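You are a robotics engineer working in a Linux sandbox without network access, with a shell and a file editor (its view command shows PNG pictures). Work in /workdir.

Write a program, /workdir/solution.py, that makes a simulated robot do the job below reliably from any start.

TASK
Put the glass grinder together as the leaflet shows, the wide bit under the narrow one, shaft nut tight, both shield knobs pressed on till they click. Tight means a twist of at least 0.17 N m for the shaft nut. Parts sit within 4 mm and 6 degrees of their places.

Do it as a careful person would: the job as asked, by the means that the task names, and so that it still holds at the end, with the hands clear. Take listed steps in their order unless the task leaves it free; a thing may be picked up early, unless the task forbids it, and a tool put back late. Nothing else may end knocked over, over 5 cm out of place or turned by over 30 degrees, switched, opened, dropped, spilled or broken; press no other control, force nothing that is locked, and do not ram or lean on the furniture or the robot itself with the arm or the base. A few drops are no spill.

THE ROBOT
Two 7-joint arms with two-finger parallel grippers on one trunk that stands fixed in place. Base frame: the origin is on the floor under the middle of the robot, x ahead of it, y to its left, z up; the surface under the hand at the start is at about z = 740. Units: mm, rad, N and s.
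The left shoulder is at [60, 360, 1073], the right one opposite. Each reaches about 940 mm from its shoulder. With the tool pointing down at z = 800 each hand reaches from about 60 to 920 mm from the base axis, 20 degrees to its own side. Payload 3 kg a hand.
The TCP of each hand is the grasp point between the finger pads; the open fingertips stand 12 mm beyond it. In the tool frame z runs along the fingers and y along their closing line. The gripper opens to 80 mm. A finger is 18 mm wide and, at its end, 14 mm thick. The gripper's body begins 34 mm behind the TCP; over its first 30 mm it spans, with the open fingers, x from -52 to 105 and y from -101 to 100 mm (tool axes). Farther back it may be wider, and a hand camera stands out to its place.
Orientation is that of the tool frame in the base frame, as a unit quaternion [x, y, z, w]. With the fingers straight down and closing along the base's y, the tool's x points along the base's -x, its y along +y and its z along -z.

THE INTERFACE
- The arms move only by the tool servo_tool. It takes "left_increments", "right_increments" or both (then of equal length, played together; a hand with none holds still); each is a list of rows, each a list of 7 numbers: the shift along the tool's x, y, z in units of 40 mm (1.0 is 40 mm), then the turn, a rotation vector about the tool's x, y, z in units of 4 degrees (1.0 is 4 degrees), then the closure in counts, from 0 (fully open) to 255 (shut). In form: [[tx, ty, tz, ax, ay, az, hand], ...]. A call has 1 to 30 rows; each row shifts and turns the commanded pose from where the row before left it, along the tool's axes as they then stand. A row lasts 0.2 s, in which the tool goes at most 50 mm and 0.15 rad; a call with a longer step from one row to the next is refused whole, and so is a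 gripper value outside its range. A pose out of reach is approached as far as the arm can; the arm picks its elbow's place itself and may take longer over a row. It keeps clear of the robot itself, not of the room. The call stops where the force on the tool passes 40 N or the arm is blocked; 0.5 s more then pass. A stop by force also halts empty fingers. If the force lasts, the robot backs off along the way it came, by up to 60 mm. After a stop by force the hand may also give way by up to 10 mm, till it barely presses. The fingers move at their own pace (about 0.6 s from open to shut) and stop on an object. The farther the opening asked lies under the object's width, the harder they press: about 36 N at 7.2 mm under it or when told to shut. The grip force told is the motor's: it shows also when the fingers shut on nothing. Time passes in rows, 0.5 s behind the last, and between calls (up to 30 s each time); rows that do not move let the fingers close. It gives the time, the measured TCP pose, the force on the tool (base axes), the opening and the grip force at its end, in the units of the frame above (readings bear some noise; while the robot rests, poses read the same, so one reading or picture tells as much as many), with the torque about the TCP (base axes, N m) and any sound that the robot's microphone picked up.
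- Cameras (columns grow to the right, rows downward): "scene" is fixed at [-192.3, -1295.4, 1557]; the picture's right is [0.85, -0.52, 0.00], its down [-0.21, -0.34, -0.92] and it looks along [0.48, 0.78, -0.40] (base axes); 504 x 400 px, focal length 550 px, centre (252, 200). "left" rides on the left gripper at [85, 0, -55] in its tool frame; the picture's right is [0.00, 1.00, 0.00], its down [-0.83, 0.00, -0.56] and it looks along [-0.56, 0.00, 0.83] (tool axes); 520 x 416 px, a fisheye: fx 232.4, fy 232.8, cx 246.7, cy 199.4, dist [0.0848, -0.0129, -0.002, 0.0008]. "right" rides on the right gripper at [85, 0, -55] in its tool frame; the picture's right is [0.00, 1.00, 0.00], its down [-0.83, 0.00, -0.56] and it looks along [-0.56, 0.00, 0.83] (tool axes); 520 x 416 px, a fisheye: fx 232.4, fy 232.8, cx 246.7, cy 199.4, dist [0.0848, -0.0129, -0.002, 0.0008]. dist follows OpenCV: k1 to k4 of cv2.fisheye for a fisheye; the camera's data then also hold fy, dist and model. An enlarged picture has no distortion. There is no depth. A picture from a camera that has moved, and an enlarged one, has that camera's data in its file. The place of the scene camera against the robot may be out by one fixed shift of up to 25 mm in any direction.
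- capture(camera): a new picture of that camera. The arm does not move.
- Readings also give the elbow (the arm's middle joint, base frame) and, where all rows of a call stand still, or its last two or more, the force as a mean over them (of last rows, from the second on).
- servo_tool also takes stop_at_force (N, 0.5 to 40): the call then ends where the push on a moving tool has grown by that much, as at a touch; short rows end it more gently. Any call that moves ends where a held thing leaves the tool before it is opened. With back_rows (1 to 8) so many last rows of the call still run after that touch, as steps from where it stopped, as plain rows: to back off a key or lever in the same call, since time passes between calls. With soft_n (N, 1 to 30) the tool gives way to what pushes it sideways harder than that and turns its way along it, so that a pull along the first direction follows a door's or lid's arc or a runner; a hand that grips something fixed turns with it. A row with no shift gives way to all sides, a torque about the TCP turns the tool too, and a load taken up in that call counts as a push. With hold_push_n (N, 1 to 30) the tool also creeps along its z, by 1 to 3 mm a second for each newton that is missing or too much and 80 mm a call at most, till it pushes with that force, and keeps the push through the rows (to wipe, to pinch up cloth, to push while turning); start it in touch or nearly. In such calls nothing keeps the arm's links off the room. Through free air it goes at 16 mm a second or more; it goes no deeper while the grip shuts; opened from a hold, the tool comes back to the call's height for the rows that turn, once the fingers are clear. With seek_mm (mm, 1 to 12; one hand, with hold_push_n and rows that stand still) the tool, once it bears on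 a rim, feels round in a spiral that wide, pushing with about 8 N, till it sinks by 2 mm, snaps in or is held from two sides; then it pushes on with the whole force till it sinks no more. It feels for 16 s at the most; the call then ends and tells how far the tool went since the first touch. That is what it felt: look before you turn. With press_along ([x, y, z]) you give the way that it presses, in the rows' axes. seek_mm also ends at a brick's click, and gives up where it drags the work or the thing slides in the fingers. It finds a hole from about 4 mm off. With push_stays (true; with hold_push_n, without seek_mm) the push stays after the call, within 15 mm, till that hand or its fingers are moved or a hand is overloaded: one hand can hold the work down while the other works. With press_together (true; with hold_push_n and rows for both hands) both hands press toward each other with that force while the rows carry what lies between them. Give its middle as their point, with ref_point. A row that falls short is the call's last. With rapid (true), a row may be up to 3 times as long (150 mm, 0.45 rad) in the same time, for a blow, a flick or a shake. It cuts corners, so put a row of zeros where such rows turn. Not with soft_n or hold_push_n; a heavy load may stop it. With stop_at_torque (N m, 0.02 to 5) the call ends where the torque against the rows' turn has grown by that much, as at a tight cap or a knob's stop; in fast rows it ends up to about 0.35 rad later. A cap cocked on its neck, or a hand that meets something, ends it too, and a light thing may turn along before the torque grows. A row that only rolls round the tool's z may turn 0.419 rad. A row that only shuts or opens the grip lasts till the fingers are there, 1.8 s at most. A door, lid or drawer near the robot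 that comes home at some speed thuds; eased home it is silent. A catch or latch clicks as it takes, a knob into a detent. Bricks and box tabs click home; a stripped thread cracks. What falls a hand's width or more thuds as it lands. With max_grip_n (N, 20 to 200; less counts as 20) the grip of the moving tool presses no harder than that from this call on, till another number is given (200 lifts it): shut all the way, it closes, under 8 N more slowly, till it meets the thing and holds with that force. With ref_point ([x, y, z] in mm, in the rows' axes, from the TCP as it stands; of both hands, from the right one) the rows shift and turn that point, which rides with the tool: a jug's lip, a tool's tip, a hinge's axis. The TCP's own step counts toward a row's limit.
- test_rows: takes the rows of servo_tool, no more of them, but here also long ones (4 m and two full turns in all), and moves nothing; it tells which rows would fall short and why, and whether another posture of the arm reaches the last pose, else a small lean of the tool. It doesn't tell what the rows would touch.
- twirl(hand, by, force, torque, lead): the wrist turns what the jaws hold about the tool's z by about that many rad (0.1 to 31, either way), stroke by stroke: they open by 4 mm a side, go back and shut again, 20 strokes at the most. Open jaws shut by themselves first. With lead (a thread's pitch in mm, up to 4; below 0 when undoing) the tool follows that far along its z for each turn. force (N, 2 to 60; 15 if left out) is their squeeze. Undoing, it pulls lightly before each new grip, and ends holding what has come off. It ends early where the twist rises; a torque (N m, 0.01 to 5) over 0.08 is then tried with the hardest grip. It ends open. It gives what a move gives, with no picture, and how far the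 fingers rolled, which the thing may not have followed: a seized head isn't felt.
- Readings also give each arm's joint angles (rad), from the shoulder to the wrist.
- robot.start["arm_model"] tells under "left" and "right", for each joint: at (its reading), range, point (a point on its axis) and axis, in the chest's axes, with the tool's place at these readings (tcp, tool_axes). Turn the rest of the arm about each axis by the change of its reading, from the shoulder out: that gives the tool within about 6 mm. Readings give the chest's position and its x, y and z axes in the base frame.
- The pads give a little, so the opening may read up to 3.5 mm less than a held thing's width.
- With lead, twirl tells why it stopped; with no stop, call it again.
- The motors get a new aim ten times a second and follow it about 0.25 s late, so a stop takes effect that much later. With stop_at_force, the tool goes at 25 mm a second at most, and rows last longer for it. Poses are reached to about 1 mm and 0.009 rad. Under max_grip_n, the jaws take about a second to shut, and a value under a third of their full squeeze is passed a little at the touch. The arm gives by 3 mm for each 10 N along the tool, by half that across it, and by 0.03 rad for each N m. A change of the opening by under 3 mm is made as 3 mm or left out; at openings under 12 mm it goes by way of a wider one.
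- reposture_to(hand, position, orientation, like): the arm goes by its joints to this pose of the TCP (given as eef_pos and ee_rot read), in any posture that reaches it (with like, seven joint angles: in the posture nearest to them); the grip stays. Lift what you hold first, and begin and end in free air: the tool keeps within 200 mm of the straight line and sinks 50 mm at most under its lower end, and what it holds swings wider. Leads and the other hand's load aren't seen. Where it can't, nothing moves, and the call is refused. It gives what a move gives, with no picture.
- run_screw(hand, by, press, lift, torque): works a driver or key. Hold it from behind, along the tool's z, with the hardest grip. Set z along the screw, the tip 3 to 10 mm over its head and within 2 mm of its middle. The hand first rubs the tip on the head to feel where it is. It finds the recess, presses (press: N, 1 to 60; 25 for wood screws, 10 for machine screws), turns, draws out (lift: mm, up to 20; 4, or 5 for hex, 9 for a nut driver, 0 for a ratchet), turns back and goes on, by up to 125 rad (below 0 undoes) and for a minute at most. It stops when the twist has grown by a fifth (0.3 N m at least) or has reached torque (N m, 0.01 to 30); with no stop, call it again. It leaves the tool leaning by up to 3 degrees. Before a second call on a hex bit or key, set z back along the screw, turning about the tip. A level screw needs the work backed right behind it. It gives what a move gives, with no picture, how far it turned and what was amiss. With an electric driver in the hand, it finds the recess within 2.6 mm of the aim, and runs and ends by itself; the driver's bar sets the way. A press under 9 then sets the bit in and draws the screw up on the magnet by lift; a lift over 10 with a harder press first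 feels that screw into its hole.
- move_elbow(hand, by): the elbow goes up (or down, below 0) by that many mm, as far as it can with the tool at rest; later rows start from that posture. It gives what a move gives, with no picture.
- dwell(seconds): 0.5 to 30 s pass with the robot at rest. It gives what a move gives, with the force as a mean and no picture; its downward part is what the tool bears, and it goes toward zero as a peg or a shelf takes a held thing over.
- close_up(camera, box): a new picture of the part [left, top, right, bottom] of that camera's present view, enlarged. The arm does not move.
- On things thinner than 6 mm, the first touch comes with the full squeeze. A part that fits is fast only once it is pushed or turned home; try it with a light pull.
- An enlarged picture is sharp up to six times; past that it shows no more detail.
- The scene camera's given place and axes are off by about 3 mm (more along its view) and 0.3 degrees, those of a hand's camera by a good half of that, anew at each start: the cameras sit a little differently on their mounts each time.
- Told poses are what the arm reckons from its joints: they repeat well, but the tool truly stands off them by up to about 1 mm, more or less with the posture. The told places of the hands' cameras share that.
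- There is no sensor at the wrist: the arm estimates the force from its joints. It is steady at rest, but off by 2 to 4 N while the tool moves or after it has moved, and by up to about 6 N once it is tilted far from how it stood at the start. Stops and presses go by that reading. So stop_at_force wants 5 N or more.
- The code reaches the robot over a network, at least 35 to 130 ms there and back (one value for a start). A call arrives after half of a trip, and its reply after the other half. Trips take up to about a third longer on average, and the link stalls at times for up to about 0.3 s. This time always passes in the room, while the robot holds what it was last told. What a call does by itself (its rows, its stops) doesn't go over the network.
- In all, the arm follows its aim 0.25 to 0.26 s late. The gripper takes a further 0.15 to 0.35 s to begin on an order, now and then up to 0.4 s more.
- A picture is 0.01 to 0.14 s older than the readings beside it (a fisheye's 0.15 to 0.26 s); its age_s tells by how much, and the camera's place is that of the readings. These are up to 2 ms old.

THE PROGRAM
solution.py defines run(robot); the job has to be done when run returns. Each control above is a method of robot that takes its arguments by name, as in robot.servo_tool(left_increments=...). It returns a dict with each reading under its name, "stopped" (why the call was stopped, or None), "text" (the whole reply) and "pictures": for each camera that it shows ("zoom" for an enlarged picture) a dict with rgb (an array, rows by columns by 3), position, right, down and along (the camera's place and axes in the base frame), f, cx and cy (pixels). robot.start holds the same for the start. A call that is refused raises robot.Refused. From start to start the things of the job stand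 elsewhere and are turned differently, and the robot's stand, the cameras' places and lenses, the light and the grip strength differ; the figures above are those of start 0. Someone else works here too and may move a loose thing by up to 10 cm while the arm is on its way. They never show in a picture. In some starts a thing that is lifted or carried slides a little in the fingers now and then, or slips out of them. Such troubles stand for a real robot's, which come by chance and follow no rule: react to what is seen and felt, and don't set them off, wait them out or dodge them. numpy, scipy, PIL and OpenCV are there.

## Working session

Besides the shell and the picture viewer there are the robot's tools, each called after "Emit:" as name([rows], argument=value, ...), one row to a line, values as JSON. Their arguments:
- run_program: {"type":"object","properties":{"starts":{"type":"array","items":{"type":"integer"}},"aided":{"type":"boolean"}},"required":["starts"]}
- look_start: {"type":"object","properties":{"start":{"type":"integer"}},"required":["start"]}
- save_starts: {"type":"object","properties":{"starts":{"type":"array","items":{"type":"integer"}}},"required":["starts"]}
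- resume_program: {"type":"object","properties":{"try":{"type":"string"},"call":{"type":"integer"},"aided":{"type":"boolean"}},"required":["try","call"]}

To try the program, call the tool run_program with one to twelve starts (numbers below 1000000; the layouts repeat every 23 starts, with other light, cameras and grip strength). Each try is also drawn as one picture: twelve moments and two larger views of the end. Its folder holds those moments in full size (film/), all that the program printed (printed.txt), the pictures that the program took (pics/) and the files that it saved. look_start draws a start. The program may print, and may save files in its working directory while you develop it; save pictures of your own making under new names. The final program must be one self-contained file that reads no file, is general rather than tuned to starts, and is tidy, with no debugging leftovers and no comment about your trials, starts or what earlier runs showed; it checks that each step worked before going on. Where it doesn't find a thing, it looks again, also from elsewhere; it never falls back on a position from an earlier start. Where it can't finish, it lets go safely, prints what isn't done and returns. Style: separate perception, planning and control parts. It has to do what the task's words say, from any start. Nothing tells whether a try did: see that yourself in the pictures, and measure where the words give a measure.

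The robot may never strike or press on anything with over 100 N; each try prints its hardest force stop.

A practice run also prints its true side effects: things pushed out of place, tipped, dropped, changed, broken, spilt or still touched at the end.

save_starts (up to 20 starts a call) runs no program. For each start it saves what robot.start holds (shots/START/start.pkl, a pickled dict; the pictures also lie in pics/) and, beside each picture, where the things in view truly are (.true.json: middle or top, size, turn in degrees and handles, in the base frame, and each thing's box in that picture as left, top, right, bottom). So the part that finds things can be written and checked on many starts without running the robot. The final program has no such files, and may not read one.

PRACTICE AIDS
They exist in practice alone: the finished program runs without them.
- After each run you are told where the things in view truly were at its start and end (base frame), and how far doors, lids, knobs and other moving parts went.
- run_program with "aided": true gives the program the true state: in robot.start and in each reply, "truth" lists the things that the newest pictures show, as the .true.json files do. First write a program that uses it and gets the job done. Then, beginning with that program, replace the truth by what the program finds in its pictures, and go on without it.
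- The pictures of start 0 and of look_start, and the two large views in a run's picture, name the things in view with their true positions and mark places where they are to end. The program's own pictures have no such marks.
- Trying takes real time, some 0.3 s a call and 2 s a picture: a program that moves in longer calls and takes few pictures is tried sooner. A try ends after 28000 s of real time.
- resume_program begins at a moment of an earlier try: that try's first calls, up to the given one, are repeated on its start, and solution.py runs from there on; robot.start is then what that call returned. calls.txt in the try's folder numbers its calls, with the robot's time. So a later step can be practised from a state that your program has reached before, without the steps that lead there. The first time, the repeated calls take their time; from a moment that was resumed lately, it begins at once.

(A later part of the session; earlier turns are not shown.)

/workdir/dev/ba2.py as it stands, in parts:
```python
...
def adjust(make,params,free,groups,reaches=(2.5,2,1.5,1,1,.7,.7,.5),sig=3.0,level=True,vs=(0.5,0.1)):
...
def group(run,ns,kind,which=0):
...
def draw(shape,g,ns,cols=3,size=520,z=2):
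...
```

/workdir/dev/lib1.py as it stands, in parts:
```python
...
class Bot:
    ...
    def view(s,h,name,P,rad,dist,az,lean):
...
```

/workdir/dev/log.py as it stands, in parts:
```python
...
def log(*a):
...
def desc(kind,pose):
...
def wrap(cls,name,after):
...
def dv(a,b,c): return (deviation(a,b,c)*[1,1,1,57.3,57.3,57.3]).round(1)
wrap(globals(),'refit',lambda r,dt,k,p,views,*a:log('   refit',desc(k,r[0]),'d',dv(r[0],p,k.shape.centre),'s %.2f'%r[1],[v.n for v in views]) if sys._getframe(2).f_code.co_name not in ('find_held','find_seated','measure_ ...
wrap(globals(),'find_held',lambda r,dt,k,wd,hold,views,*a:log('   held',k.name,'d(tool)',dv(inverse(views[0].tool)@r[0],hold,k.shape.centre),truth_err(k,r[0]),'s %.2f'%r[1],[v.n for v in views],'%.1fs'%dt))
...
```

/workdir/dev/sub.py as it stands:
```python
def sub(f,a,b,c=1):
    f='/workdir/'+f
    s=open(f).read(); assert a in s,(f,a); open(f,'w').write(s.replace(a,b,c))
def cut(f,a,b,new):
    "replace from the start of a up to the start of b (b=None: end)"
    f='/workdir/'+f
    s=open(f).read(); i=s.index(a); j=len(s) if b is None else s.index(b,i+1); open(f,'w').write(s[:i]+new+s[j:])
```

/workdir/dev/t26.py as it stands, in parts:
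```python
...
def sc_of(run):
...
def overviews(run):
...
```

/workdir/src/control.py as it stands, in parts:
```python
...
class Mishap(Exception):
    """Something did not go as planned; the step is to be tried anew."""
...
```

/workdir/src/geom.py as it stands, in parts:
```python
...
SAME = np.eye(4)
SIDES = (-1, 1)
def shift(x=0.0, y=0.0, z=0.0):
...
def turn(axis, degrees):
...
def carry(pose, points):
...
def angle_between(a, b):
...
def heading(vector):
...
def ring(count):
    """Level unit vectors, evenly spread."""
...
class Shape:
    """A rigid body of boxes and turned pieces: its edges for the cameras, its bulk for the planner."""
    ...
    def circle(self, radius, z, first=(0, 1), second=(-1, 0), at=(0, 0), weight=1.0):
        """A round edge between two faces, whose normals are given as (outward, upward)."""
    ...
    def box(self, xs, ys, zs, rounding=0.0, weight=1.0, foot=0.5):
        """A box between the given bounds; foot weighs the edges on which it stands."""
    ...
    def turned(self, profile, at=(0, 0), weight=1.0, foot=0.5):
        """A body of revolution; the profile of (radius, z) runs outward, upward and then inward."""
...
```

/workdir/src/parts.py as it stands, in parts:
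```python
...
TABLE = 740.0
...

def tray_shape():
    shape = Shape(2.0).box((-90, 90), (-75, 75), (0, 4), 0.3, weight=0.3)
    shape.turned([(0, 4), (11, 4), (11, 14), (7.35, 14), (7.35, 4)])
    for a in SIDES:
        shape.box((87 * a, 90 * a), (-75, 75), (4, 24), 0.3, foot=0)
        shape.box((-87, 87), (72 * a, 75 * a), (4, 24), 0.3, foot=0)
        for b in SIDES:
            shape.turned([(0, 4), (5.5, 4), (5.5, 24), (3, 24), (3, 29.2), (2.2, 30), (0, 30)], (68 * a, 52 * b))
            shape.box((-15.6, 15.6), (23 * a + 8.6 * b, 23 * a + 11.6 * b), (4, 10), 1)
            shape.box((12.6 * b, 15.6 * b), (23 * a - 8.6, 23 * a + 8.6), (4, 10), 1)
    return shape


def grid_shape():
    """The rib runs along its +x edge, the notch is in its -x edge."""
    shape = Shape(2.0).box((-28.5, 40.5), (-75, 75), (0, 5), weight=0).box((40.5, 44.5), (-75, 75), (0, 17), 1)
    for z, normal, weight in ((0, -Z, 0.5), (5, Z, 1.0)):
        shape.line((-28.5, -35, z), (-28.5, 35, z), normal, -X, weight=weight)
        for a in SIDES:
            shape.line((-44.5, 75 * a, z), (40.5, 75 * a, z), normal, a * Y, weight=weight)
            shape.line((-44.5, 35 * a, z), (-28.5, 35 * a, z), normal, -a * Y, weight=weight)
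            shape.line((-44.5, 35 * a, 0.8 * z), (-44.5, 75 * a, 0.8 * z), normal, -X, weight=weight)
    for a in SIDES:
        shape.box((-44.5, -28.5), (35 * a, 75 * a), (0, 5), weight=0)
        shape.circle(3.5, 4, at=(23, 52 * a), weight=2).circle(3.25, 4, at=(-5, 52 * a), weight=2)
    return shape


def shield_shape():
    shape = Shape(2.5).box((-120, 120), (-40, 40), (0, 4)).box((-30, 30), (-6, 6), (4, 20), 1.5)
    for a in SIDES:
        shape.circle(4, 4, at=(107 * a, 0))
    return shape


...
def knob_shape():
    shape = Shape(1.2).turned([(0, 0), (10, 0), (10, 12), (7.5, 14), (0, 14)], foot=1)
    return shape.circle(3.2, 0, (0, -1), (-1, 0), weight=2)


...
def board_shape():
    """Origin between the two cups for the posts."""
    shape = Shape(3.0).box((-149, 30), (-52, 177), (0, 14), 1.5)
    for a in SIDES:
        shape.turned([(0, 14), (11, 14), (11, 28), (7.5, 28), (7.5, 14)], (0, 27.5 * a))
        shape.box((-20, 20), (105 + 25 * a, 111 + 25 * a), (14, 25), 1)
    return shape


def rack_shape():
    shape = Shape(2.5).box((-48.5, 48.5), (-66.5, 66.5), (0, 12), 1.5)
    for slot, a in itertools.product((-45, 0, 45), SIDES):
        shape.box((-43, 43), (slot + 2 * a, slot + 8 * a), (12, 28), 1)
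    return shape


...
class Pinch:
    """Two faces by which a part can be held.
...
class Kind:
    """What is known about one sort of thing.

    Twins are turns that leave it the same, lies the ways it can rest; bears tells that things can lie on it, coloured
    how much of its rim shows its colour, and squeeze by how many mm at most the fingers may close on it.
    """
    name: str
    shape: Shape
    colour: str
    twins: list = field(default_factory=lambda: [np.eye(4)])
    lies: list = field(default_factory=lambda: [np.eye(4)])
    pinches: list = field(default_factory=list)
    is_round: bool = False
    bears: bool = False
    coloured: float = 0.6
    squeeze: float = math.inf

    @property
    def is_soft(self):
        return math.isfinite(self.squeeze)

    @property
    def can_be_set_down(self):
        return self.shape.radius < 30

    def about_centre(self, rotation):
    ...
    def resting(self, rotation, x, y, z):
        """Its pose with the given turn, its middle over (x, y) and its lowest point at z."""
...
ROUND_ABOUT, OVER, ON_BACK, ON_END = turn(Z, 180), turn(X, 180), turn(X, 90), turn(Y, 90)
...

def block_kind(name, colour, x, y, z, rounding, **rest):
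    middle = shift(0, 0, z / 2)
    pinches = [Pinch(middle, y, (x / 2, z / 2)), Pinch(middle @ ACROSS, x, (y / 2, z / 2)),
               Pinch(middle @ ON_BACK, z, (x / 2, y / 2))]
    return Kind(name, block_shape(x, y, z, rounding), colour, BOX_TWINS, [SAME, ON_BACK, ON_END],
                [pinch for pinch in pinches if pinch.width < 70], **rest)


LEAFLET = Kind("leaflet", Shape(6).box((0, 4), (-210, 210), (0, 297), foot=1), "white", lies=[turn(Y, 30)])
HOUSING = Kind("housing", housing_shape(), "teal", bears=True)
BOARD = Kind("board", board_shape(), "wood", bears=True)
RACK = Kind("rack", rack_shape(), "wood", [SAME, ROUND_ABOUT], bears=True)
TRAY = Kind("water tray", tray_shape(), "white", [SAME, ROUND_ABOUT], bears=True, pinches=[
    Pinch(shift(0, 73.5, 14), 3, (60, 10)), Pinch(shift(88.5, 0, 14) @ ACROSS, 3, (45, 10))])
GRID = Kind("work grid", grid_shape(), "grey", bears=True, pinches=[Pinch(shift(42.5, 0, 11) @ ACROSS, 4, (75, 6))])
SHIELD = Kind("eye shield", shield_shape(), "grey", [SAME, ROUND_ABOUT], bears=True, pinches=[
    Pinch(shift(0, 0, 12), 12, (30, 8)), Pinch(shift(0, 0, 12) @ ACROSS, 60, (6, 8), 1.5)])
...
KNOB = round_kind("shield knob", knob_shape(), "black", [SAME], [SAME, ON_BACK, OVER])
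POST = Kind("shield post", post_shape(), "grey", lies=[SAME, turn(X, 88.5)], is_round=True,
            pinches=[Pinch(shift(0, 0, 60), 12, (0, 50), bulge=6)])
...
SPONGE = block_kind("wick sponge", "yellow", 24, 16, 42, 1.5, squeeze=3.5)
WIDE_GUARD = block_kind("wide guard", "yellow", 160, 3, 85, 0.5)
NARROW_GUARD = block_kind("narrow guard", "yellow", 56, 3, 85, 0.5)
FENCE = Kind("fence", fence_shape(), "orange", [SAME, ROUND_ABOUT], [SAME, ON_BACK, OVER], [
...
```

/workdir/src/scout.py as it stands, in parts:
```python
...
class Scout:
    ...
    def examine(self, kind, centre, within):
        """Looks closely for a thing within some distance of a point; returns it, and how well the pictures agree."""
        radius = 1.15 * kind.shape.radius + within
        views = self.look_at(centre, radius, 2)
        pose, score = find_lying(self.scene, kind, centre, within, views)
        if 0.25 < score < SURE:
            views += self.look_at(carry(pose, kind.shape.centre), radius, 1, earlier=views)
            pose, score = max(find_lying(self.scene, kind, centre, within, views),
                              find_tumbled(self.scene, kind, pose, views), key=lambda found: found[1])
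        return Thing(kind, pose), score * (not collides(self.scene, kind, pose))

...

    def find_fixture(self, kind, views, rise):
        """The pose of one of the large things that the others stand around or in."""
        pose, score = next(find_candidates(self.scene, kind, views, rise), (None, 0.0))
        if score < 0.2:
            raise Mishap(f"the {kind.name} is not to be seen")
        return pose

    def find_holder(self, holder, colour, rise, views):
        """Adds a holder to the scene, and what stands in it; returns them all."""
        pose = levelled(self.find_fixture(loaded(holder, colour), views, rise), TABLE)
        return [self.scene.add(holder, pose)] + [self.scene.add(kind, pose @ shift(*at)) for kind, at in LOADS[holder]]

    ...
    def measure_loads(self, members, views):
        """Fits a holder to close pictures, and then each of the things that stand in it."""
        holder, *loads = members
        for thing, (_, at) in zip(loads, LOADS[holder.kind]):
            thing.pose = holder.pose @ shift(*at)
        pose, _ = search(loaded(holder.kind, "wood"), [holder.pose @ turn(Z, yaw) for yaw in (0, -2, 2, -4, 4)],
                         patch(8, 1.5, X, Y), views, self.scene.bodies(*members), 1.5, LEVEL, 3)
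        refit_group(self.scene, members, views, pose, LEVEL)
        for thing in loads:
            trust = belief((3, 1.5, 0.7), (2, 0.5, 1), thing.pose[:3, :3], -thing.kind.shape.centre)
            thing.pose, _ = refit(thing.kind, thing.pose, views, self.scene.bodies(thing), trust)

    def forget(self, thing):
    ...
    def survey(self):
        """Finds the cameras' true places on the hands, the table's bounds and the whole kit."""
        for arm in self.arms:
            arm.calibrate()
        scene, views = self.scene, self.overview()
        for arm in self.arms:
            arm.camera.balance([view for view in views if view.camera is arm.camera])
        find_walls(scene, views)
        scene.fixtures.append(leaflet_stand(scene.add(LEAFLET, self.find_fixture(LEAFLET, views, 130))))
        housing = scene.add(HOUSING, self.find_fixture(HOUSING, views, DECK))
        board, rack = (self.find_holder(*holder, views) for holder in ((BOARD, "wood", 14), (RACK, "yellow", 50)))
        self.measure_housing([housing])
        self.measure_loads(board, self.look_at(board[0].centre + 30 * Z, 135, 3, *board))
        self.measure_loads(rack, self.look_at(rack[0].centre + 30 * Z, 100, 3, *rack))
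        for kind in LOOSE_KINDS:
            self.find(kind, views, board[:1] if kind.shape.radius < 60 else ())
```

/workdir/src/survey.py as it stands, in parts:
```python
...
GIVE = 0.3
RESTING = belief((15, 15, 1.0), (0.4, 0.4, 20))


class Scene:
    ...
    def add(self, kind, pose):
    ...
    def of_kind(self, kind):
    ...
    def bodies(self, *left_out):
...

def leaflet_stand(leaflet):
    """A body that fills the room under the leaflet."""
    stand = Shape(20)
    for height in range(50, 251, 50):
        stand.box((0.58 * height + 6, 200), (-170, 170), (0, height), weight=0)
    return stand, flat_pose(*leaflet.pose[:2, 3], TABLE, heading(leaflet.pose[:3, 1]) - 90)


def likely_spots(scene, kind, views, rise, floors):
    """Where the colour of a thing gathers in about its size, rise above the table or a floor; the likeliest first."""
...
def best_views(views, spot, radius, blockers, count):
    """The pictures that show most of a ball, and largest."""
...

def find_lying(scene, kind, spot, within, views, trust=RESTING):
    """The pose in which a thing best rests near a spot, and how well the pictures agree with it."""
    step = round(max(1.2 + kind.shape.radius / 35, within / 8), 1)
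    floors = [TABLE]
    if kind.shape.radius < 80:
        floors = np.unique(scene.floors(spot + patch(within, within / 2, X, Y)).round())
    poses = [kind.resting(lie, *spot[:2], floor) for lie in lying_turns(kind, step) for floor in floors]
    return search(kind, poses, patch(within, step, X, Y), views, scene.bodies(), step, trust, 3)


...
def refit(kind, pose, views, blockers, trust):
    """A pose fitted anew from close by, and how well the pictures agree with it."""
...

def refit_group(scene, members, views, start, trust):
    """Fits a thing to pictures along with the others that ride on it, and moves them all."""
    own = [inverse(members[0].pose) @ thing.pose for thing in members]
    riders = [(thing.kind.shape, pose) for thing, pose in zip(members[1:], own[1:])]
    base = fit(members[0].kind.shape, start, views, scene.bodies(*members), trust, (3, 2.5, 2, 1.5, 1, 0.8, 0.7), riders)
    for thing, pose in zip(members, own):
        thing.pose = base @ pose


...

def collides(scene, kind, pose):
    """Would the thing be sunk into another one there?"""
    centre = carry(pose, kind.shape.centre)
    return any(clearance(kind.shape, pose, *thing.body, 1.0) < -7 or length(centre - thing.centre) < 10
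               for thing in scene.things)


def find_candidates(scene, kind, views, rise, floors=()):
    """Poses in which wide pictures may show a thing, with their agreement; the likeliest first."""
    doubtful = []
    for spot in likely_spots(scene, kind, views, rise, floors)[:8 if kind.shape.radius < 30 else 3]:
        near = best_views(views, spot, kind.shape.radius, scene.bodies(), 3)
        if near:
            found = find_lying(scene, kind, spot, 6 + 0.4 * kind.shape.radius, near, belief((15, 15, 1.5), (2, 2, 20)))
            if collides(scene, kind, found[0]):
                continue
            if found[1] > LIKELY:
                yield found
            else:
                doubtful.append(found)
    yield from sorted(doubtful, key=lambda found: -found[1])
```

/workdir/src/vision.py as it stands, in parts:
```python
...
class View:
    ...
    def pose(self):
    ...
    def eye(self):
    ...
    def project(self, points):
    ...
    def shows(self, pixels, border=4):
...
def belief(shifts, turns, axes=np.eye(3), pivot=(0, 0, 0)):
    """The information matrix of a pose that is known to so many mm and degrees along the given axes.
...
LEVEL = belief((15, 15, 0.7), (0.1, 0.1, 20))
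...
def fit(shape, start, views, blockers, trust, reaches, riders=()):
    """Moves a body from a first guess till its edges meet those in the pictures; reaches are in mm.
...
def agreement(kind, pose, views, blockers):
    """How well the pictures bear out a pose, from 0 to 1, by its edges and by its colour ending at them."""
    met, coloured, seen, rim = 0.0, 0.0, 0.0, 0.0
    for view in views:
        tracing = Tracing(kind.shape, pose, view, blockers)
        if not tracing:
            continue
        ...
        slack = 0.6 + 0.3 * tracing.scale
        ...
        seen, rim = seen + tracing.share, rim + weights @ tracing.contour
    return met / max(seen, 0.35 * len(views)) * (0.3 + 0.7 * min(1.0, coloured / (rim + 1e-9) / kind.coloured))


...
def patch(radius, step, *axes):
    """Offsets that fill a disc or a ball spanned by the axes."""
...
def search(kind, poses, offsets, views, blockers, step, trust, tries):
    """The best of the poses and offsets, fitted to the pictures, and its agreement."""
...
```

View /tmp/m1.png

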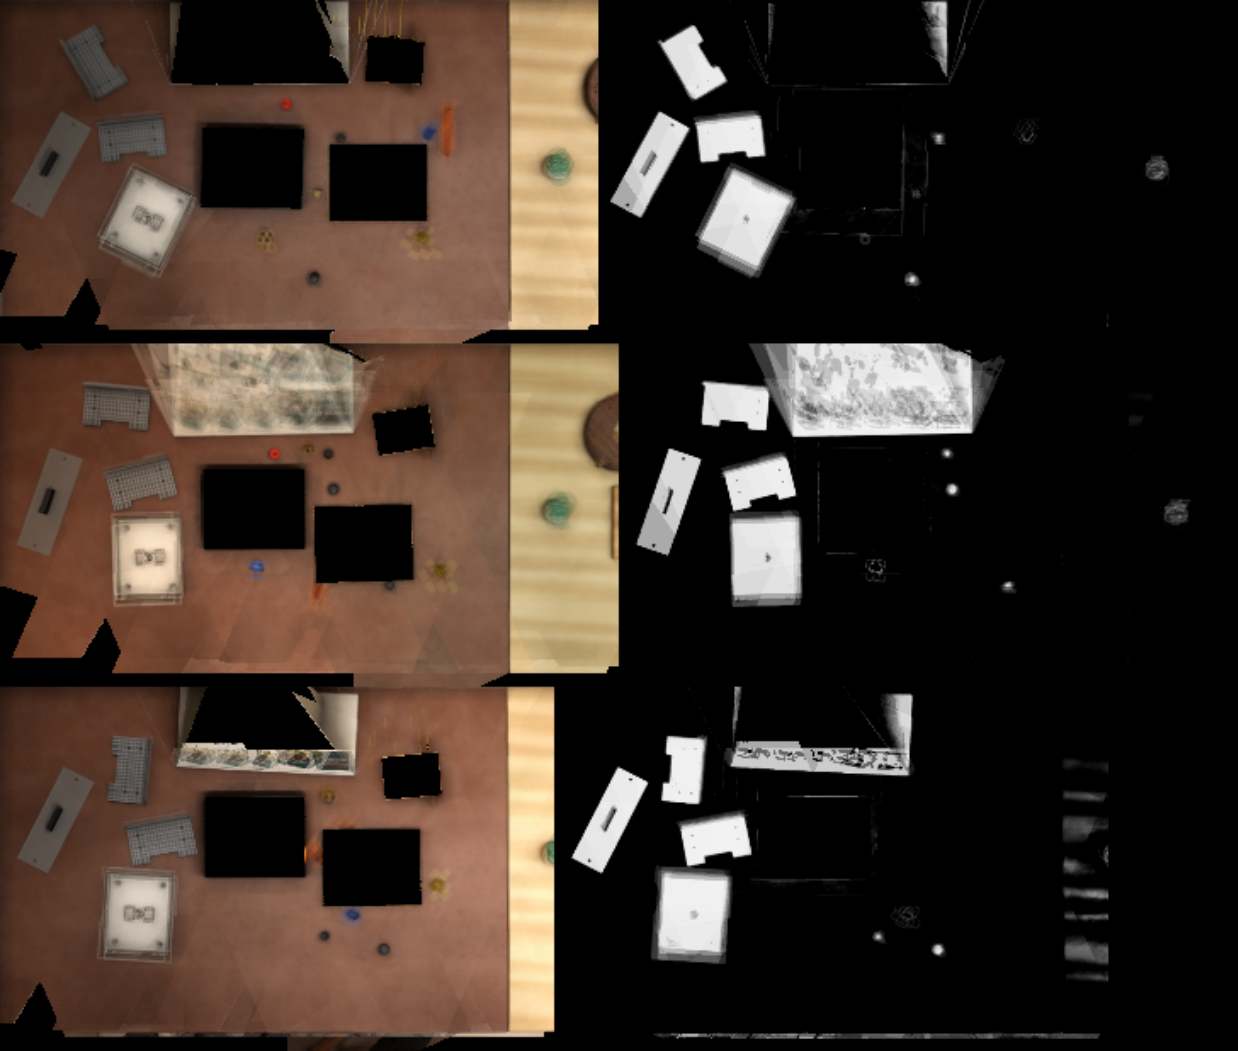

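View /tmp/m2.png

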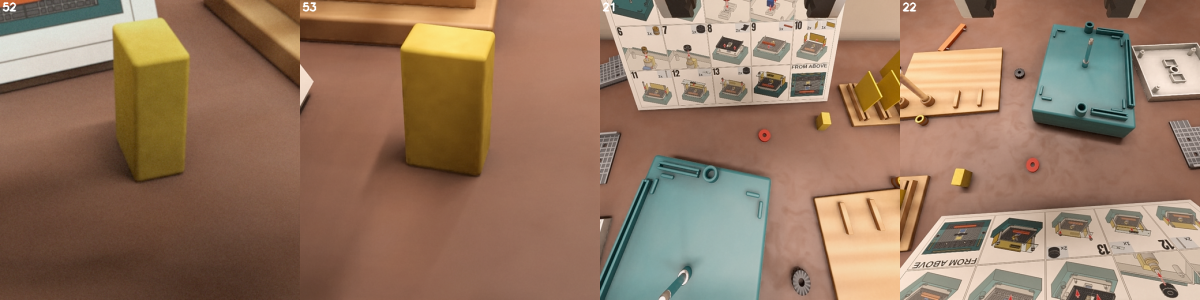

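```bash
cd /workdir/dev; cat > t27.py <<'E'
from ba2 import *
def tray(hx,hy,wi,h,fl,cr,cz,cb,px,py,pr,pz,nr,nz,ky,kx0,kx1,k0,k1,kz,rr):
    shape = Shape(2.0).box((-hx, hx), (-hy, hy), (0, fl), 0.3, weight=0.3)
    shape.turned([(0, fl), (cr, fl), (cr, cz), (cb, cz), (cb, fl)])
    for a in SIDES:
        shape.box(((hx-wi) * a, hx * a), (-hy, hy), (fl, h), rr, foot=0)
        shape.box((-hx+wi, hx-wi), ((hy-wi) * a, hy * a), (fl, h), rr, foot=0)
        for b in SIDES:
            shape.turned([(0, fl), (pr, fl), (pr, pz), (nr, pz), (nr, nz-.8), (nr-.8, nz), (0, nz)], (px * a, py * b))
            shape.box((-kx1, kx1), (ky * a + k0 * b, ky * a + k1 * b), (fl, kz), 1)
            shape.box((kx0 * b, kx1 * b), (ky * a - k0, ky * a + k0), (fl, kz), 1)
    return shape
P=dict(hx=90,hy=75,wi=3,h=24,fl=4,cr=11,cz=14,cb=7.35,px=68,py=52,pr=5.5,pz=24,nr=3,nz=30,ky=23,kx0=12.6,kx1=15.6,k0=8.6,k1=11.6,kz=10,rr=0.3)
g=group('035_start4',range(98,110),TRAY);adjust(tray,P,list(P),[g],(1.5,1,1,.7,.7,.5))
def rack(hx,hy,h,rd,rx,g0,g1,rz,sp,rr):
    shape = Shape(2.5).box((-hx, hx), (-hy, hy), (0, h), rd)
    for slot, a in itertools.product((-sp, 0, sp), SIDES):
        shape.box((-rx, rx), (slot + g0 * a, slot + g1 * a), (h, rz), rr)
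    return shape
P=dict(hx=48.5,hy=66.5,h=12,rd=1.5,rx=43,g0=2,g1=8,rz=28,sp=45,rr=1)
gs=[group('035_start4',range(120,124),RACK)]+[group('032_start%d'%s,range(30,33),RACK) for s in (0,1,3,5,7,10)]+[group('034_start0',[334,335],RACK)]
adjust(rack,P,list(P),gs,(3,2.5,2,1.5,1,1,.7,.7))
def board(x0,x1,y0,y1,h,rd,cy,cr,cz,cb,rx,ry,r0,r1,rz):
    shape = Shape(3.0).box((x0, x1), (y0, y1), (0, h), rd)
    for a in SIDES:
        shape.turned([(0, h), (cr, h), (cr, cz), (cb, cz), (cb, h)], (0, cy * a))
        shape.box((-rx, rx), (ry + r0 * a, ry + r1 * a), (h, rz), 1)
    return shape
P=dict(x0=-149,x1=30,y0=-52,y1=177,h=14,rd=1.5,cy=27.5,cr=11,cz=28,cb=7.5,rx=20,ry=105,r0=25,r1=31,rz=25)
gs=[group('032_start%d'%s,range(27,30),BOARD) for s in (0,1,3,5,7,10)]+[group('034_start0',[512,513],BOARD)]
adjust(board,P,list(P),gs,(3,2.5,2,1.5,1,1,.7,.7))
def shield(hx,hy,t,ax,ay,az,rr,px,pr):
    shape = Shape(2.5).box((-hx, hx), (-hy, hy), (0, t)).box((-ax, ax), (-ay, ay), (t, az), rr)
    for a in SIDES: shape.circle(pr, t, at=(px * a, 0))
    return shape
P=dict(hx=120,hy=40,t=4,ax=30,ay=6,az=20,rr=1.5,px=107,pr=4)
adjust(shield,P,list(P),[group('035_start4',range(110,120),SHIELD)],(1.5,1,1,.7,.7,.5))
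def knob(r,h0,r1,h): return Shape(1.2).turned([(0, 0), (r, 0), (r, h0), (r1, h), (0, h)], foot=1)
P=dict(r=10,h0=12,r1=7.5,h=14)
adjust(knob,P,list(P),[group('035_start4',[124,125],KNOB,0),group('035_start4',[126,127],KNOB,1)],(1.5,1,1,.7,.7,.5))
def post(r,z0,fr,z1,pr,z2): return Shape(1.5).turned([(0, 0), (r, 0), (r, z0), (fr, z0), (fr, z1), (pr, z1), (pr, z2-.8), (pr-.8, z2), (0, z2)])
P=dict(r=6,z0=112,fr=9,z1=116,pr=3,z2=128)
adjust(post,P,list(P),[group('034_start0',[27,28,29,512],POST,1),group('034_start4',[27,28,29,227],POST,0)],(1.5,1,1,.7,.7,.5))
E
python3 t27.py 2>&1 | grep -v 'view corr'; python3 - <<'E'
from t26 import *
import glob
for run in sorted(glob.glob('/workdir/runs/03[24]_*')):
    run=os.path.basename(run);sc,d=sc_of(run);L=sc.of_kind(LEAFLET)[0];H=sc.of_kind(HOUSING)[0];print(run,L.pose[:3,3].round(),round(heading(L.pose[:3,1])-90,1),round(angle_between(L.pose[:3,2],Z),1),H.pose[:2,3].round(),sc.high)
E
```

```text
hx=90.32(0.09) hy=75.27(0.07) wi=3.28(0.04) h=24.20(0.15) fl=3.37(0.18) cr=10.92(0.05) cz=14.06(0.16) cb=7.20(0.06) px=68.18(0.08) py=52.14(0.07) pr=5.42(0.03) pz=24.19(0.15) nr=2.99(0.05) nz=29.66(0.16) ky=22.76(0.05) kx0=13.20(0.07) kx1=15.40(0.06) k0=8.82(0.08) k1=11.35(0.08) kz=10.02(0.18) rr=0.80(0.15) rms 0.13
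hx=49.94(0.05) hy=66.79(0.05) h=12.20(0.16) rd=1.66(0.18) rx=41.80(0.05) g0=2.16(0.02) g1=7.89(0.02) rz=27.74(0.12) sp=45.02(0.03) rr=0.28(0.10) rms 0.19
x0=-149.86(0.11) x1=29.62(0.07) y0=-52.20(0.07) y1=177.29(0.13) h=14.36(0.24) rd=1.82(0.23) cy=27.53(0.04) cr=10.97(0.03) cz=31.72(0.19) cb=7.42(0.05) rx=19.87(0.11) ry=107.25(0.09) r0=26.26(0.08) r1=26.68(0.10) rz=24.86(0.24) rms 0.17
hx=120.38(0.14) hy=40.05(0.05) t=3.43(0.12) ax=30.14(0.11) ay=6.06(0.11) az=20.22(0.18) rr=2.83(0.33) px=107.28(0.15) pr=3.92(0.06) rms 0.07
r=9.97(0.04) h0=12.67(0.17) r1=8.00(0.05) h=14.76(0.19) rms 0.05
r=5.94(0.03) z0=111.66(0.35) fr=8.98(0.05) z1=115.72(0.32) pr=2.95(0.05) z2=128.55(0.31) rms 0.19
032_start0 [852. 168. 742.] -5.4 29.9 [667. 184.] [1048.  800.]
032_start1 [893. 118. 746.] -2.9 30.3 [735. 141.] [1096.  744.]
032_start10 [851. 105. 735.] 2.6 29.1 [675.  93.] [1048.  744.]
032_start11 [843. 164. 746.] 3.1 29.9 [593. 206.] [1048.  800.]
032_start2 [848. 234. 742.] 0.7 30.3 [645. 252.] [1048.  848.]
032_start3 [856. 237. 730.] -2.6 23.8 [650. 249.] [1048.  848.]
032_start5 [836.  57. 745.] -0.7 29.8 [700.  83.] [1048.  696.]
032_start6 [844. 180. 742.] 0.2 30.3 [536. 180.] [1048.  792.]
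032_start7 [857. 166. 733.] 5.6 21.9 [697. 216.] [1048.  792.]
032_start8 [861. 113. 728.] 4.4 26.3 [651. 131.] [1048.  744.]
032_start9 [1096.  224.  742.] -203.8 30.0 [650. 295.] [1048.  896.]
034_start0 [849. 168. 742.] -1.3 30.2 [667. 184.] [1048.  800.]
034_start4 [833. 162. 748.] -0.7 30.3 [699. 196.] [1048.  792.]
034_start7 [852. 166. 736.] -4.2 30.3 [697. 216.] [1048.  792.]
```

```bash
cd /workdir/dev; python3 - <<'E'
from sub import *
cut('src/parts.py','def tray_shape','def grid_shape','''def tray_shape():
    """What stands inside it is white on white, so those edges count for little."""
    shape = Shape(2.0).box((-90, 90), (-75, 75), (0, 3.7), 0.3, weight=0.3)
    shape.turned([(0, 4), (11, 4), (11, 14), (7.2, 14), (7.2, 4)], weight=0.6, foot=0.2)
    for a in SIDES:
        shape.box((87 * a, 90.1 * a), (-75, 75), (4, 24), 0.6, foot=0)
        shape.box((-87, 87), (72 * a, 75.1 * a), (4, 24), 0.6, foot=0)
        for b in SIDES:
            shape.turned([(0, 4), (5.5, 4), (5.5, 24), (3, 24), (3, 29), (2.2, 29.8), (0, 29.8)], (68 * a, 52 * b), 0.25)
            shape.box((-15.4, 15.4), (22.8 * a + 8.8 * b, 22.8 * a + 11.4 * b), (4, 10), 1, 0.2)
            shape.box((12.9 * b, 15.4 * b), (22.8 * a - 8.8, 22.8 * a + 8.8), (4, 10), 1, 0.2)
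    return shape


''')
sub('src/parts.py','''.box((-120, 120), (-40, 40), (0, 4)).box((-30, 30), (-6, 6), (4, 20), 1.5)''','''.box((-120, 120), (-40, 40), (0, 3.7)).box((-30, 30), (-6, 6), (3.7, 20), 2)''')
sub('src/parts.py','shape.circle(4, 4, at=(107 * a, 0))','shape.circle(4, 3.7, at=(107 * a, 0))')
sub('src/parts.py','(10, 12), (7.5, 14), (0, 14)]','(10, 12.6), (8, 14.6), (0, 14.6)]')
sub('src/parts.py','''.box((-48.5, 48.5), (-66.5, 66.5), (0, 12), 1.5)''','''.box((-50, 50), (-66.8, 66.8), (0, 12), 1.5)''')
sub('src/parts.py','shape.box((-43, 43), (slot + 2 * a, slot + 8 * a), (12, 28), 1)','shape.box((-42, 42), (slot + 2.1 * a, slot + 8 * a), (12, 28), 0.5)')
sub('src/parts.py','.box((-149, 30), (-52, 177), (0, 14), 1.5)','.box((-150, 29.7), (-52.3, 177.3), (0, 14), 1.7)')
sub('src/parts.py','(11, 14), (11, 28), (7.5, 28), (7.5, 14)','(11, 14), (11, 32), (7.4, 32), (7.4, 14)')
E
cat > t28.py <<'E'
from ba2 import *
g=group('032_start0',range(27,30),BOARD);g[0]=fit(BOARD.shape,g[0],g[1],g[2],LEVEL,(2,1.5,1,.7,.7));draw(BOARD.shape,g,[27,28,29],3,500)
from t26 import overviews
def find_leaflet(scene, views):
    found = []
    for spot in likely_spots(scene, LEAFLET, views, 130, ())[:3]:
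        poses = [LEAFLET.resting(turn(Z, yaw) @ LEAFLET.lies[0], *spot[:2], TABLE) for yaw in range(-12, 13, 2)]
        found.append(search(LEAFLET, poses, patch(110, 5, X, Y), best_views(views, spot, 200, [], 4), [], 5, LEVEL, 3))
    return found
import time
for s in (0,1,2,3,5,6,7,8,9,10,11):
    sc,vs=overviews('032_start%d'%s);sc.things=[];t=time.time();f=find_leaflet(sc,vs);p,c=max(f,key=lambda x:x[1])
    print(s,(p[:2,3]-sc.high).round(),p[2,3].round(),round(heading(p[:3,1])-90,1),[round(x[1],2) for x in f],round(time.time()-t,1))
E
python3 t28.py; cp /tmp/m.png /tmp/m1.png
```

```text
0 [-199. -633.] 742.0 -1.4 [np.float64(1.0), np.float64(0.04)] 0.4
1 [-203. -626.] 746.0 -2.9 [np.float64(0.83), np.float64(0.1)] 0.5
2 [-200. -614.] 742.0 0.6 [np.float64(0.99), np.float64(0.03)] 0.3
3 [-105. -602.] 743.0 -0.7 [np.float64(0.75), np.float64(0.04)] 0.4
5 [-211. -638.] 745.0 -1.0 [np.float64(0.77), np.float64(0.05)] 0.4
6 [-198. -613.] 742.0 2.1 [np.float64(0.63), np.float64(0.07)] 0.3
7 [-134. -628.] 742.0 1.3 [np.float64(0.3), np.float64(0.04)] 0.5
8 [-197. -631.] 746.0 -0.5 [np.float64(0.38), np.float64(0.04)] 0.5
9 [-154. -638.] 743.0 3.6 [np.float64(0.2), np.float64(0.04)] 0.5
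10 [-197. -640.] 741.0 2.8 [np.float64(0.52), np.float64(0.07)] 0.4
11 [-189. -636.] 742.0 7.9 [np.float64(0.23), np.float64(0.1)] 0.5
```

View /tmp/m1.png

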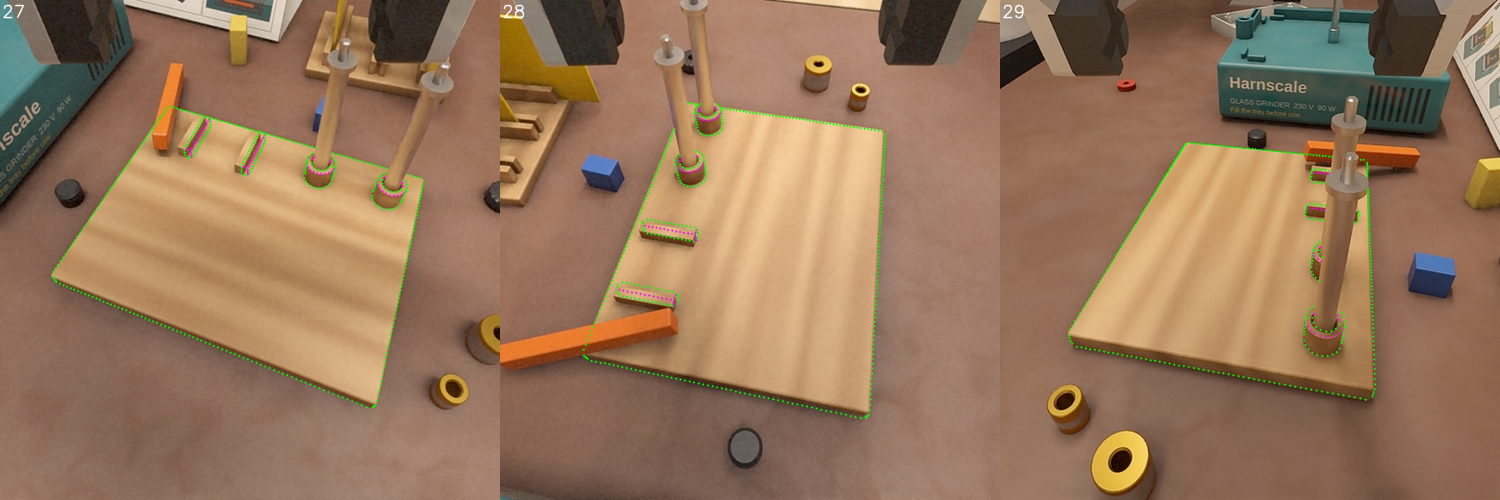

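```bash
cd /workdir/dev; cat > t28.py <<'E'
from ba2 import *
from t26 import overviews
exec(open('t27.py').read().split('def board')[1].split('P=dict')[0].join(['def board','']))
P=dict(x0=-150,x1=29.7,y0=-52.3,y1=177.3,h=14,rd=1.7,cy=27.5,cr=11,cz=32,cb=7.4,rx=20,ry=110,r0=24.5,r1=30.5,rz=25)
adjust(board,P,['rx','ry','r0','r1','rz'],[group('032_start%d'%s,range(27,30),BOARD) for s in (0,1,3,5,7,10)],(2,1.5,1,1,.7,.7))
import time
ims=[]
for s in (0,1,2,3,5,6,7,8,9,10,11):
    sc,vs=overviews('032_start%d'%s);sc.things=[];t=time.time()
    spot=likely_spots(sc, LEAFLET, vs, 130, ())[0];bv=best_views(vs, spot, 200, [], 4)
    poses = [LEAFLET.resting(turn(Z, yaw) @ turn(Y,lean), *spot[:2], TABLE) for yaw in range(-8, 9, 2) for lean in range(14,46,2)]
    p,c=search(LEAFLET, poses, patch(110, 5, X, Y), bv, [], 5, belief((15,15,2),(.1,5,5)), 4)
    print(s,(p[:2,3]-sc.high).round(),p[2,3].round(),round(heading(p[:3,1])-90,1),round(angle_between(p[:3,2],Z),1),round(c,2),round(time.time()-t,1))
    if s in (3,7,9): draw(LEAFLET.shape,[p,bv,[]],[v.n for v in bv],4,300);ims.append(cv2.imread('/tmp/m.png'))
cv2.imwrite('/tmp/m1.png',np.vstack(ims))
E
python3 t28.py
```

```text
rx=20.09(0.09) ry=108.79(0.06) r0=24.78(0.06) r1=32.70(0.09) rz=24.74(0.15) rms 0.18
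view corr rms [0.2  0.16 0.32 0.07 0.07 0.06]
0 [-197. -632.] 739.0 -1.4 35.8 1.0 0.4
1 [-203. -626.] 746.0 -2.9 30.3 0.83 1.4
2 [-200. -614.] 742.0 0.6 31.6 1.0 0.5
3 [-203. -616.] 735.0 -0.3 31.1 1.0 0.4
5 [-211. -639.] 745.0 -0.9 29.7 0.78 0.8
6 [-202. -611.] 739.0 0.2 31.6 1.0 0.4
7 [-205. -626.] 734.0 -0.4 27.3 0.71 0.7
8 [-209. -630.] 739.0 -1.1 29.4 0.81 0.8
9 [-214. -627.] 733.0 1.1 32.7 0.86 0.8
10 [-206. -639.] 746.0 0.2 30.0 0.93 0.7
11 [-205. -636.] 746.0 3.3 36.1 0.78 0.7
```

View /tmp/m1.png

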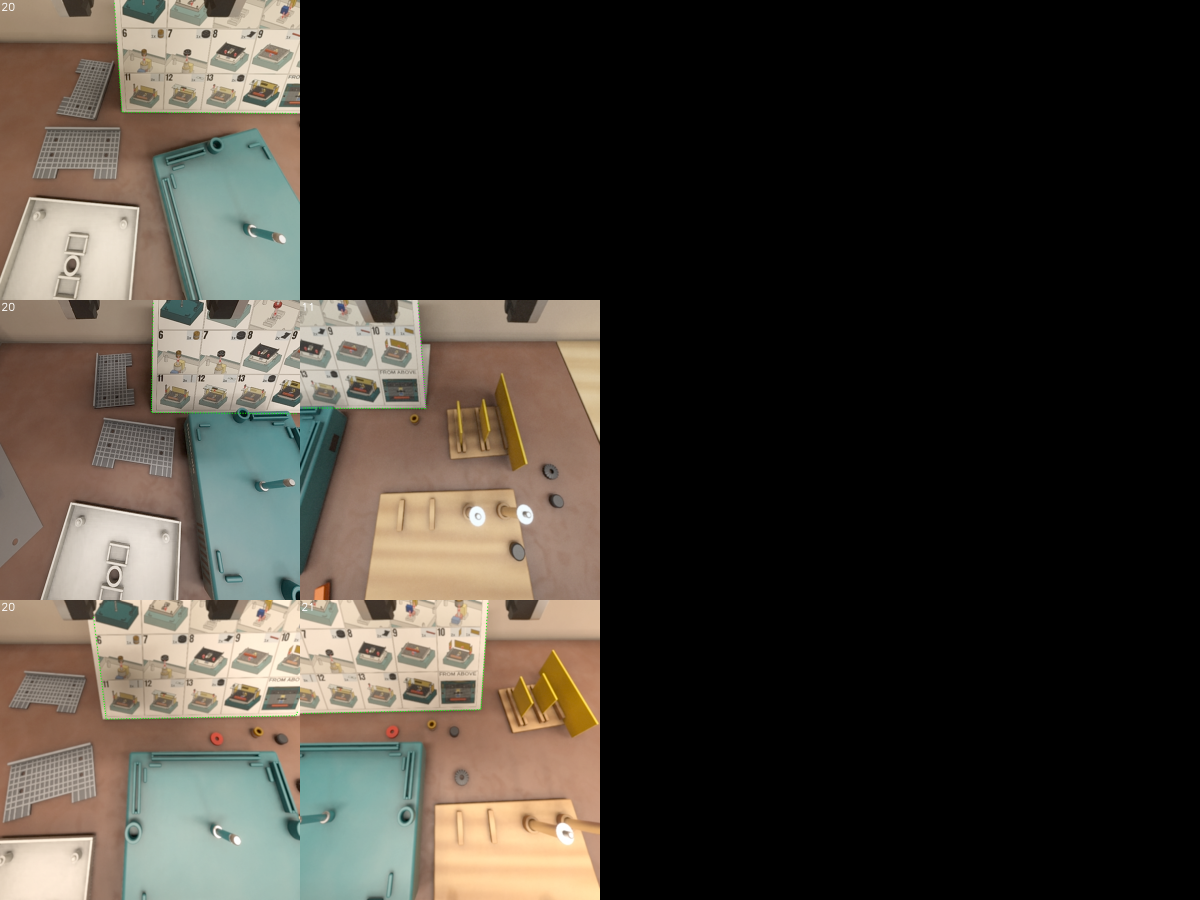

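```bash
cd /workdir/dev; python3 - <<'E'
from sub import *
sub('src/parts.py','shape.box((-20, 20), (105 + 25 * a, 111 + 25 * a), (14, 25), 1)','shape.box((-20, 20), (108.8 + 24.8 * a, 108.8 + 32.7 * a), (14, 25), 1)')
E
cat > t28.py <<'E'
from ba2 import *
from t26 import overviews
import time
for s in (0,1,2,3,5,6,7,8,9,10,11):
    sc,vs=overviews('032_start%d'%s);sc.things=[];t=time.time()
    spot=likely_spots(sc, LEAFLET, vs, 130, ())[0]
    bv=[v for v in vs if v.shows(v.project(spot+ring(12)*170)).any()]
    poses = [LEAFLET.resting(turn(Z, yaw) @ turn(Y,30), *spot[:2], TABLE) for yaw in range(-10, 11, 2)]
    p,c=search(LEAFLET, poses, patch(130, 6, X, Y), bv, [], 6, belief((15,15,4),(.1,1,5)), 4)
    print(s,len(bv),(p[:2,3]-sc.high).round(),p[2,3].round(),round(heading(p[:3,1])-90,1),round(angle_between(p[:3,2],Z),1),round(c,2),round(time.time()-t,1))
E
python3 t28.py
```

```text
0 8 [-203. -633.] 748.0 -1.6 30.5 0.77 0.5
1 11 [-202. -627.] 744.0 -2.8 28.6 0.68 0.9
2 8 [-202. -615.] 746.0 0.5 30.0 0.79 0.4
3 8 [-207. -618.] 747.0 -0.2 29.8 0.78 0.7
5 9 [-213. -639.] 747.0 -0.9 30.2 0.72 0.5
6 8 [-206. -611.] 747.0 0.1 30.0 0.89 0.5
7 10 [-209. -626.] 746.0 -0.1 29.8 0.63 1.2
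8 10 [-212. -629.] 747.0 -1.0 30.0 0.7 0.6
9 8 [-218. -631.] 745.0 1.1 31.4 0.62 1.2
10 10 [-206. -639.] 745.0 -0.1 29.1 0.82 0.9
11 10 [-206. -636.] 746.0 3.0 30.0 0.81 0.6
```

```bash
cd /workdir/dev; python3 - <<'E'
from sub import *
# kinds
sub('src/parts.py','''    Twins are turns that leave it the same, lies the ways it can rest; bears tells that things can lie on it, coloured
    how much of its rim shows its colour, and squeeze by how many mm at most the fingers may close on it.
''','''    Twins are turns that leave it the same, lies the ways it can rest; bears tells that things can lie on it, coloured
    how much of its rim shows its colour, squeeze by how many mm at most the fingers may close on it, and wobble by
    how many degrees it may lean about its x where it stands.
''')
sub('src/parts.py','''    squeeze: float = math.inf
''','''    squeeze: float = math.inf
    wobble: float = 0.4
''')
sub('src/parts.py','''def block_kind(name, colour, x, y, z, rounding, **rest):''','''def block_kind(name, colour, x, y, z, rounding, lies=(SAME, ON_BACK, ON_END), **rest):''')
sub('src/parts.py','BOX_TWINS, [SAME, ON_BACK, ON_END],\n                [pinch','BOX_TWINS, lies,\n                [pinch')
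sub('src/parts.py','''WIDE_GUARD = block_kind("wide guard", "yellow", 160, 3, 85, 0.5)
NARROW_GUARD = block_kind("narrow guard", "yellow", 56, 3, 85, 0.5)''','''WIDE_GUARD = block_kind("wide guard", "yellow", 160, 3, 85, 0.5, (turn(X, 2.5), ON_BACK), wobble=4.0)
NARROW_GUARD = block_kind("narrow guard", "yellow", 56, 3, 85, 0.5, (turn(X, 2.5), ON_BACK), wobble=4.0)''')
sub('src/parts.py','''lies=[SAME, turn(X, 88.5)], is_round=True,''','''lies=[SAME, turn(X, 88.5)], is_round=True, coloured=0.0,''')
sub('src/parts.py','''LEAFLET = Kind("leaflet", Shape(6).box((0, 4), (-210, 210), (0, 297), foot=1), "white", lies=[turn(Y, 30)])''','''LEAFLET = Kind("leaflet", Shape(6).box((0, 4), (-210, 210), (5, 302), foot=1), "white", lies=[turn(Y, 30)])''')
sub('src/parts.py','''[SAME, ROUND_ABOUT], bears=True, pinches=[
    Pinch(shift(0, 73.5''','''[SAME, ROUND_ABOUT], bears=True, coloured=0.4, pinches=[
    Pinch(shift(0, 73.5''')
sub('src/vision.py','''    return met / max(seen, 0.35 * len(views)) * (0.3 + 0.7 * min(1.0, coloured / (rim + 1e-9) / kind.coloured))''',
'''    colour = (coloured / (rim + 1e-9) + 0.01) / (kind.coloured + 0.01)
    return met / max(seen, 0.35 * len(views)) * (0.3 + 0.7 * min(1.0, colour))''')
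# survey
sub('src/survey.py','RESTING = belief((15, 15, 1.0), (0.4, 0.4, 20))\n','')
sub('src/survey.py','''def leaflet_stand(leaflet):''','''def find_leaflet(scene, views):
    """The pose of the leaflet, which stands facing the robot, and how well the pictures agree."""
    found = [(None, 0.0)]
    for spot in likely_spots(scene, LEAFLET, views, 130, ())[:3]:
        near = [view for view in views if view.shows(view.project(spot + ring(12) * 170)).any()]
        poses = [LEAFLET.resting(turn(Z, yaw) @ LEAFLET.lies[0], *spot[:2], TABLE + 4.5) for yaw in range(-12, 13, 2)]
        found.append(search(LEAFLET, poses, patch(130, 6, X, Y), near, [], 6, belief((15, 15, 2), (0.1, 0.5, 5)), 4))
    return max(found, key=lambda pair: pair[1])


def leaflet_stand(leaflet):''')
sub('src/survey.py','def find_lying(scene, kind, spot, within, views, trust=RESTING):','def find_lying(scene, kind, spot, within, views, tilt=0.4):')
sub('src/survey.py','''    return search(kind, poses, patch(within, step, X, Y), views, scene.bodies(), step, trust, 3)''',
'''    tilt = max(tilt, kind.wobble)
    return search(kind, poses, patch(within, step, X, Y), views, scene.bodies(), step, belief((15, 15, 1.2), (tilt, tilt, 20)), 3)''')
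sub('src/survey.py','''def refit_group(''','''def find_near(kind, pose, views, blockers, offsets):
    """The pose of a standing thing, or else a much better one at one of some offsets; and how well the pictures agree."""
    trust = belief((2, 2, 0.7), (kind.wobble, 0.4, 3) if kind.wobble > 1 else (0.4, 0.4, 3),
                   pose[:3, :3] if kind.wobble > 1 else np.eye(3), pose[:3, 3] - carry(pose, kind.shape.centre))
    kept = refit(kind, pose, views, blockers, trust)
    leans = sorted(np.arange(-(kind.wobble // 1), kind.wobble), key=abs)
    other = search(kind, [pose @ turn(X, lean) for lean in leans], offsets, views, blockers, 1.2, trust, 3)
    return other if other[1] > kept[1] + 0.05 else kept


def refit_group(''')
sub('src/survey.py','''def collides(scene, kind, pose):
    """Would the thing be sunk into another one there?"""''','''def collides(scene, kind, pose, depth):
    """Would the thing be sunk so many mm into another one there?"""''')
sub('src/survey.py','1.0) < -7 or','1.0) < -depth or')
sub('src/survey.py','[:8 if kind.shape.radius < 30 else 3]','[:8 if kind.shape.radius < 30 else 6]')
sub('src/survey.py','near, belief((15, 15, 1.5), (2, 2, 20)))\n            if collides(scene, kind, found[0]):','near, 2.0)\n            if collides(scene, kind, found[0], 7):')
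sub('src/scout.py','collides(self.scene, kind, pose))','collides(self.scene, kind, pose, 3.5))')
cut('src/scout.py','    def find_fixture','    def find_holder','''    def find_fixture(self, kind, views, rise):
        """The pose of one of the large things that the others stand around or in."""
        pose, score = next(find_candidates(self.scene, kind, views, rise), (None, 0.0))
        if score < 0.2:
            raise Mishap(f"the {kind.name} is not to be seen")
        return pose

''')
sub('src/scout.py','''        scene.fixtures.append(leaflet_stand(scene.add(LEAFLET, self.find_fixture(LEAFLET, views, 130))))
''','''        pose, score = find_leaflet(scene, views)
        if score > 0.2:
            scene.fixtures.append(leaflet_stand(scene.add(LEAFLET, pose)))
''')
sub('src/scout.py','''            trust = belief((3, 1.5, 0.7), (2, 0.5, 1), thing.pose[:3, :3], -thing.kind.shape.centre)
            thing.pose, _ = refit(thing.kind, thing.pose, views, self.scene.bodies(thing), trust)
''','''            offsets = patch(8, 1.2, thing.pose[:3, 0]) if thing.kind.wobble > 1 else patch(1.2, 1.2, X, Y)
            thing.pose, _ = find_near(thing.kind, thing.pose, views, self.scene.bodies(thing), offsets)
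''')
sub('dev/log.py',"('find_held','find_seated','measure_loads')","('find_held','find_seated','measure_loads','find_near')")
E
cat >> log.py <<'E'
wrap(globals(),'find_near',lambda r,dt,k,p,views,*a:log('   near',desc(k,r[0]),'d',dv(r[0],p,k.shape.centre),'s %.2f'%r[1],[v.n for v in views]))
E
grep -n "pivot" ../src/vision.py | head -5; cat e8.py; ./mk.sh log.py e8.py; du -sh ../runs; df -h /workdir | tail -1
```

```text
235:def belief(shifts, turns, axes=np.eye(3), pivot=(0, 0, 0)):
238:    The shifts are those of a pivot, which is given from the body's middle.
241:    basis[3:, :3] = np.cross(np.eye(3), pivot) @ axes
def run(robot):
    try:
        w=Job(robot);w.survey();dump_job(w,'state00_%d.pkl'%DEV['calls'])
    except Exception: log(traceback.format_exc());print('EXC',traceback.format_exc()[-300:])
    log('END cpu %.0f real %.0f mem %d'%(time.process_time(),time.time()-DEV['t0'],resource.getrusage(0).ru_maxrss/1000))
2640 /workdir/solution.py
4.4G	../runs
/dev/vda        252G  5.9G   76G   8% /
```

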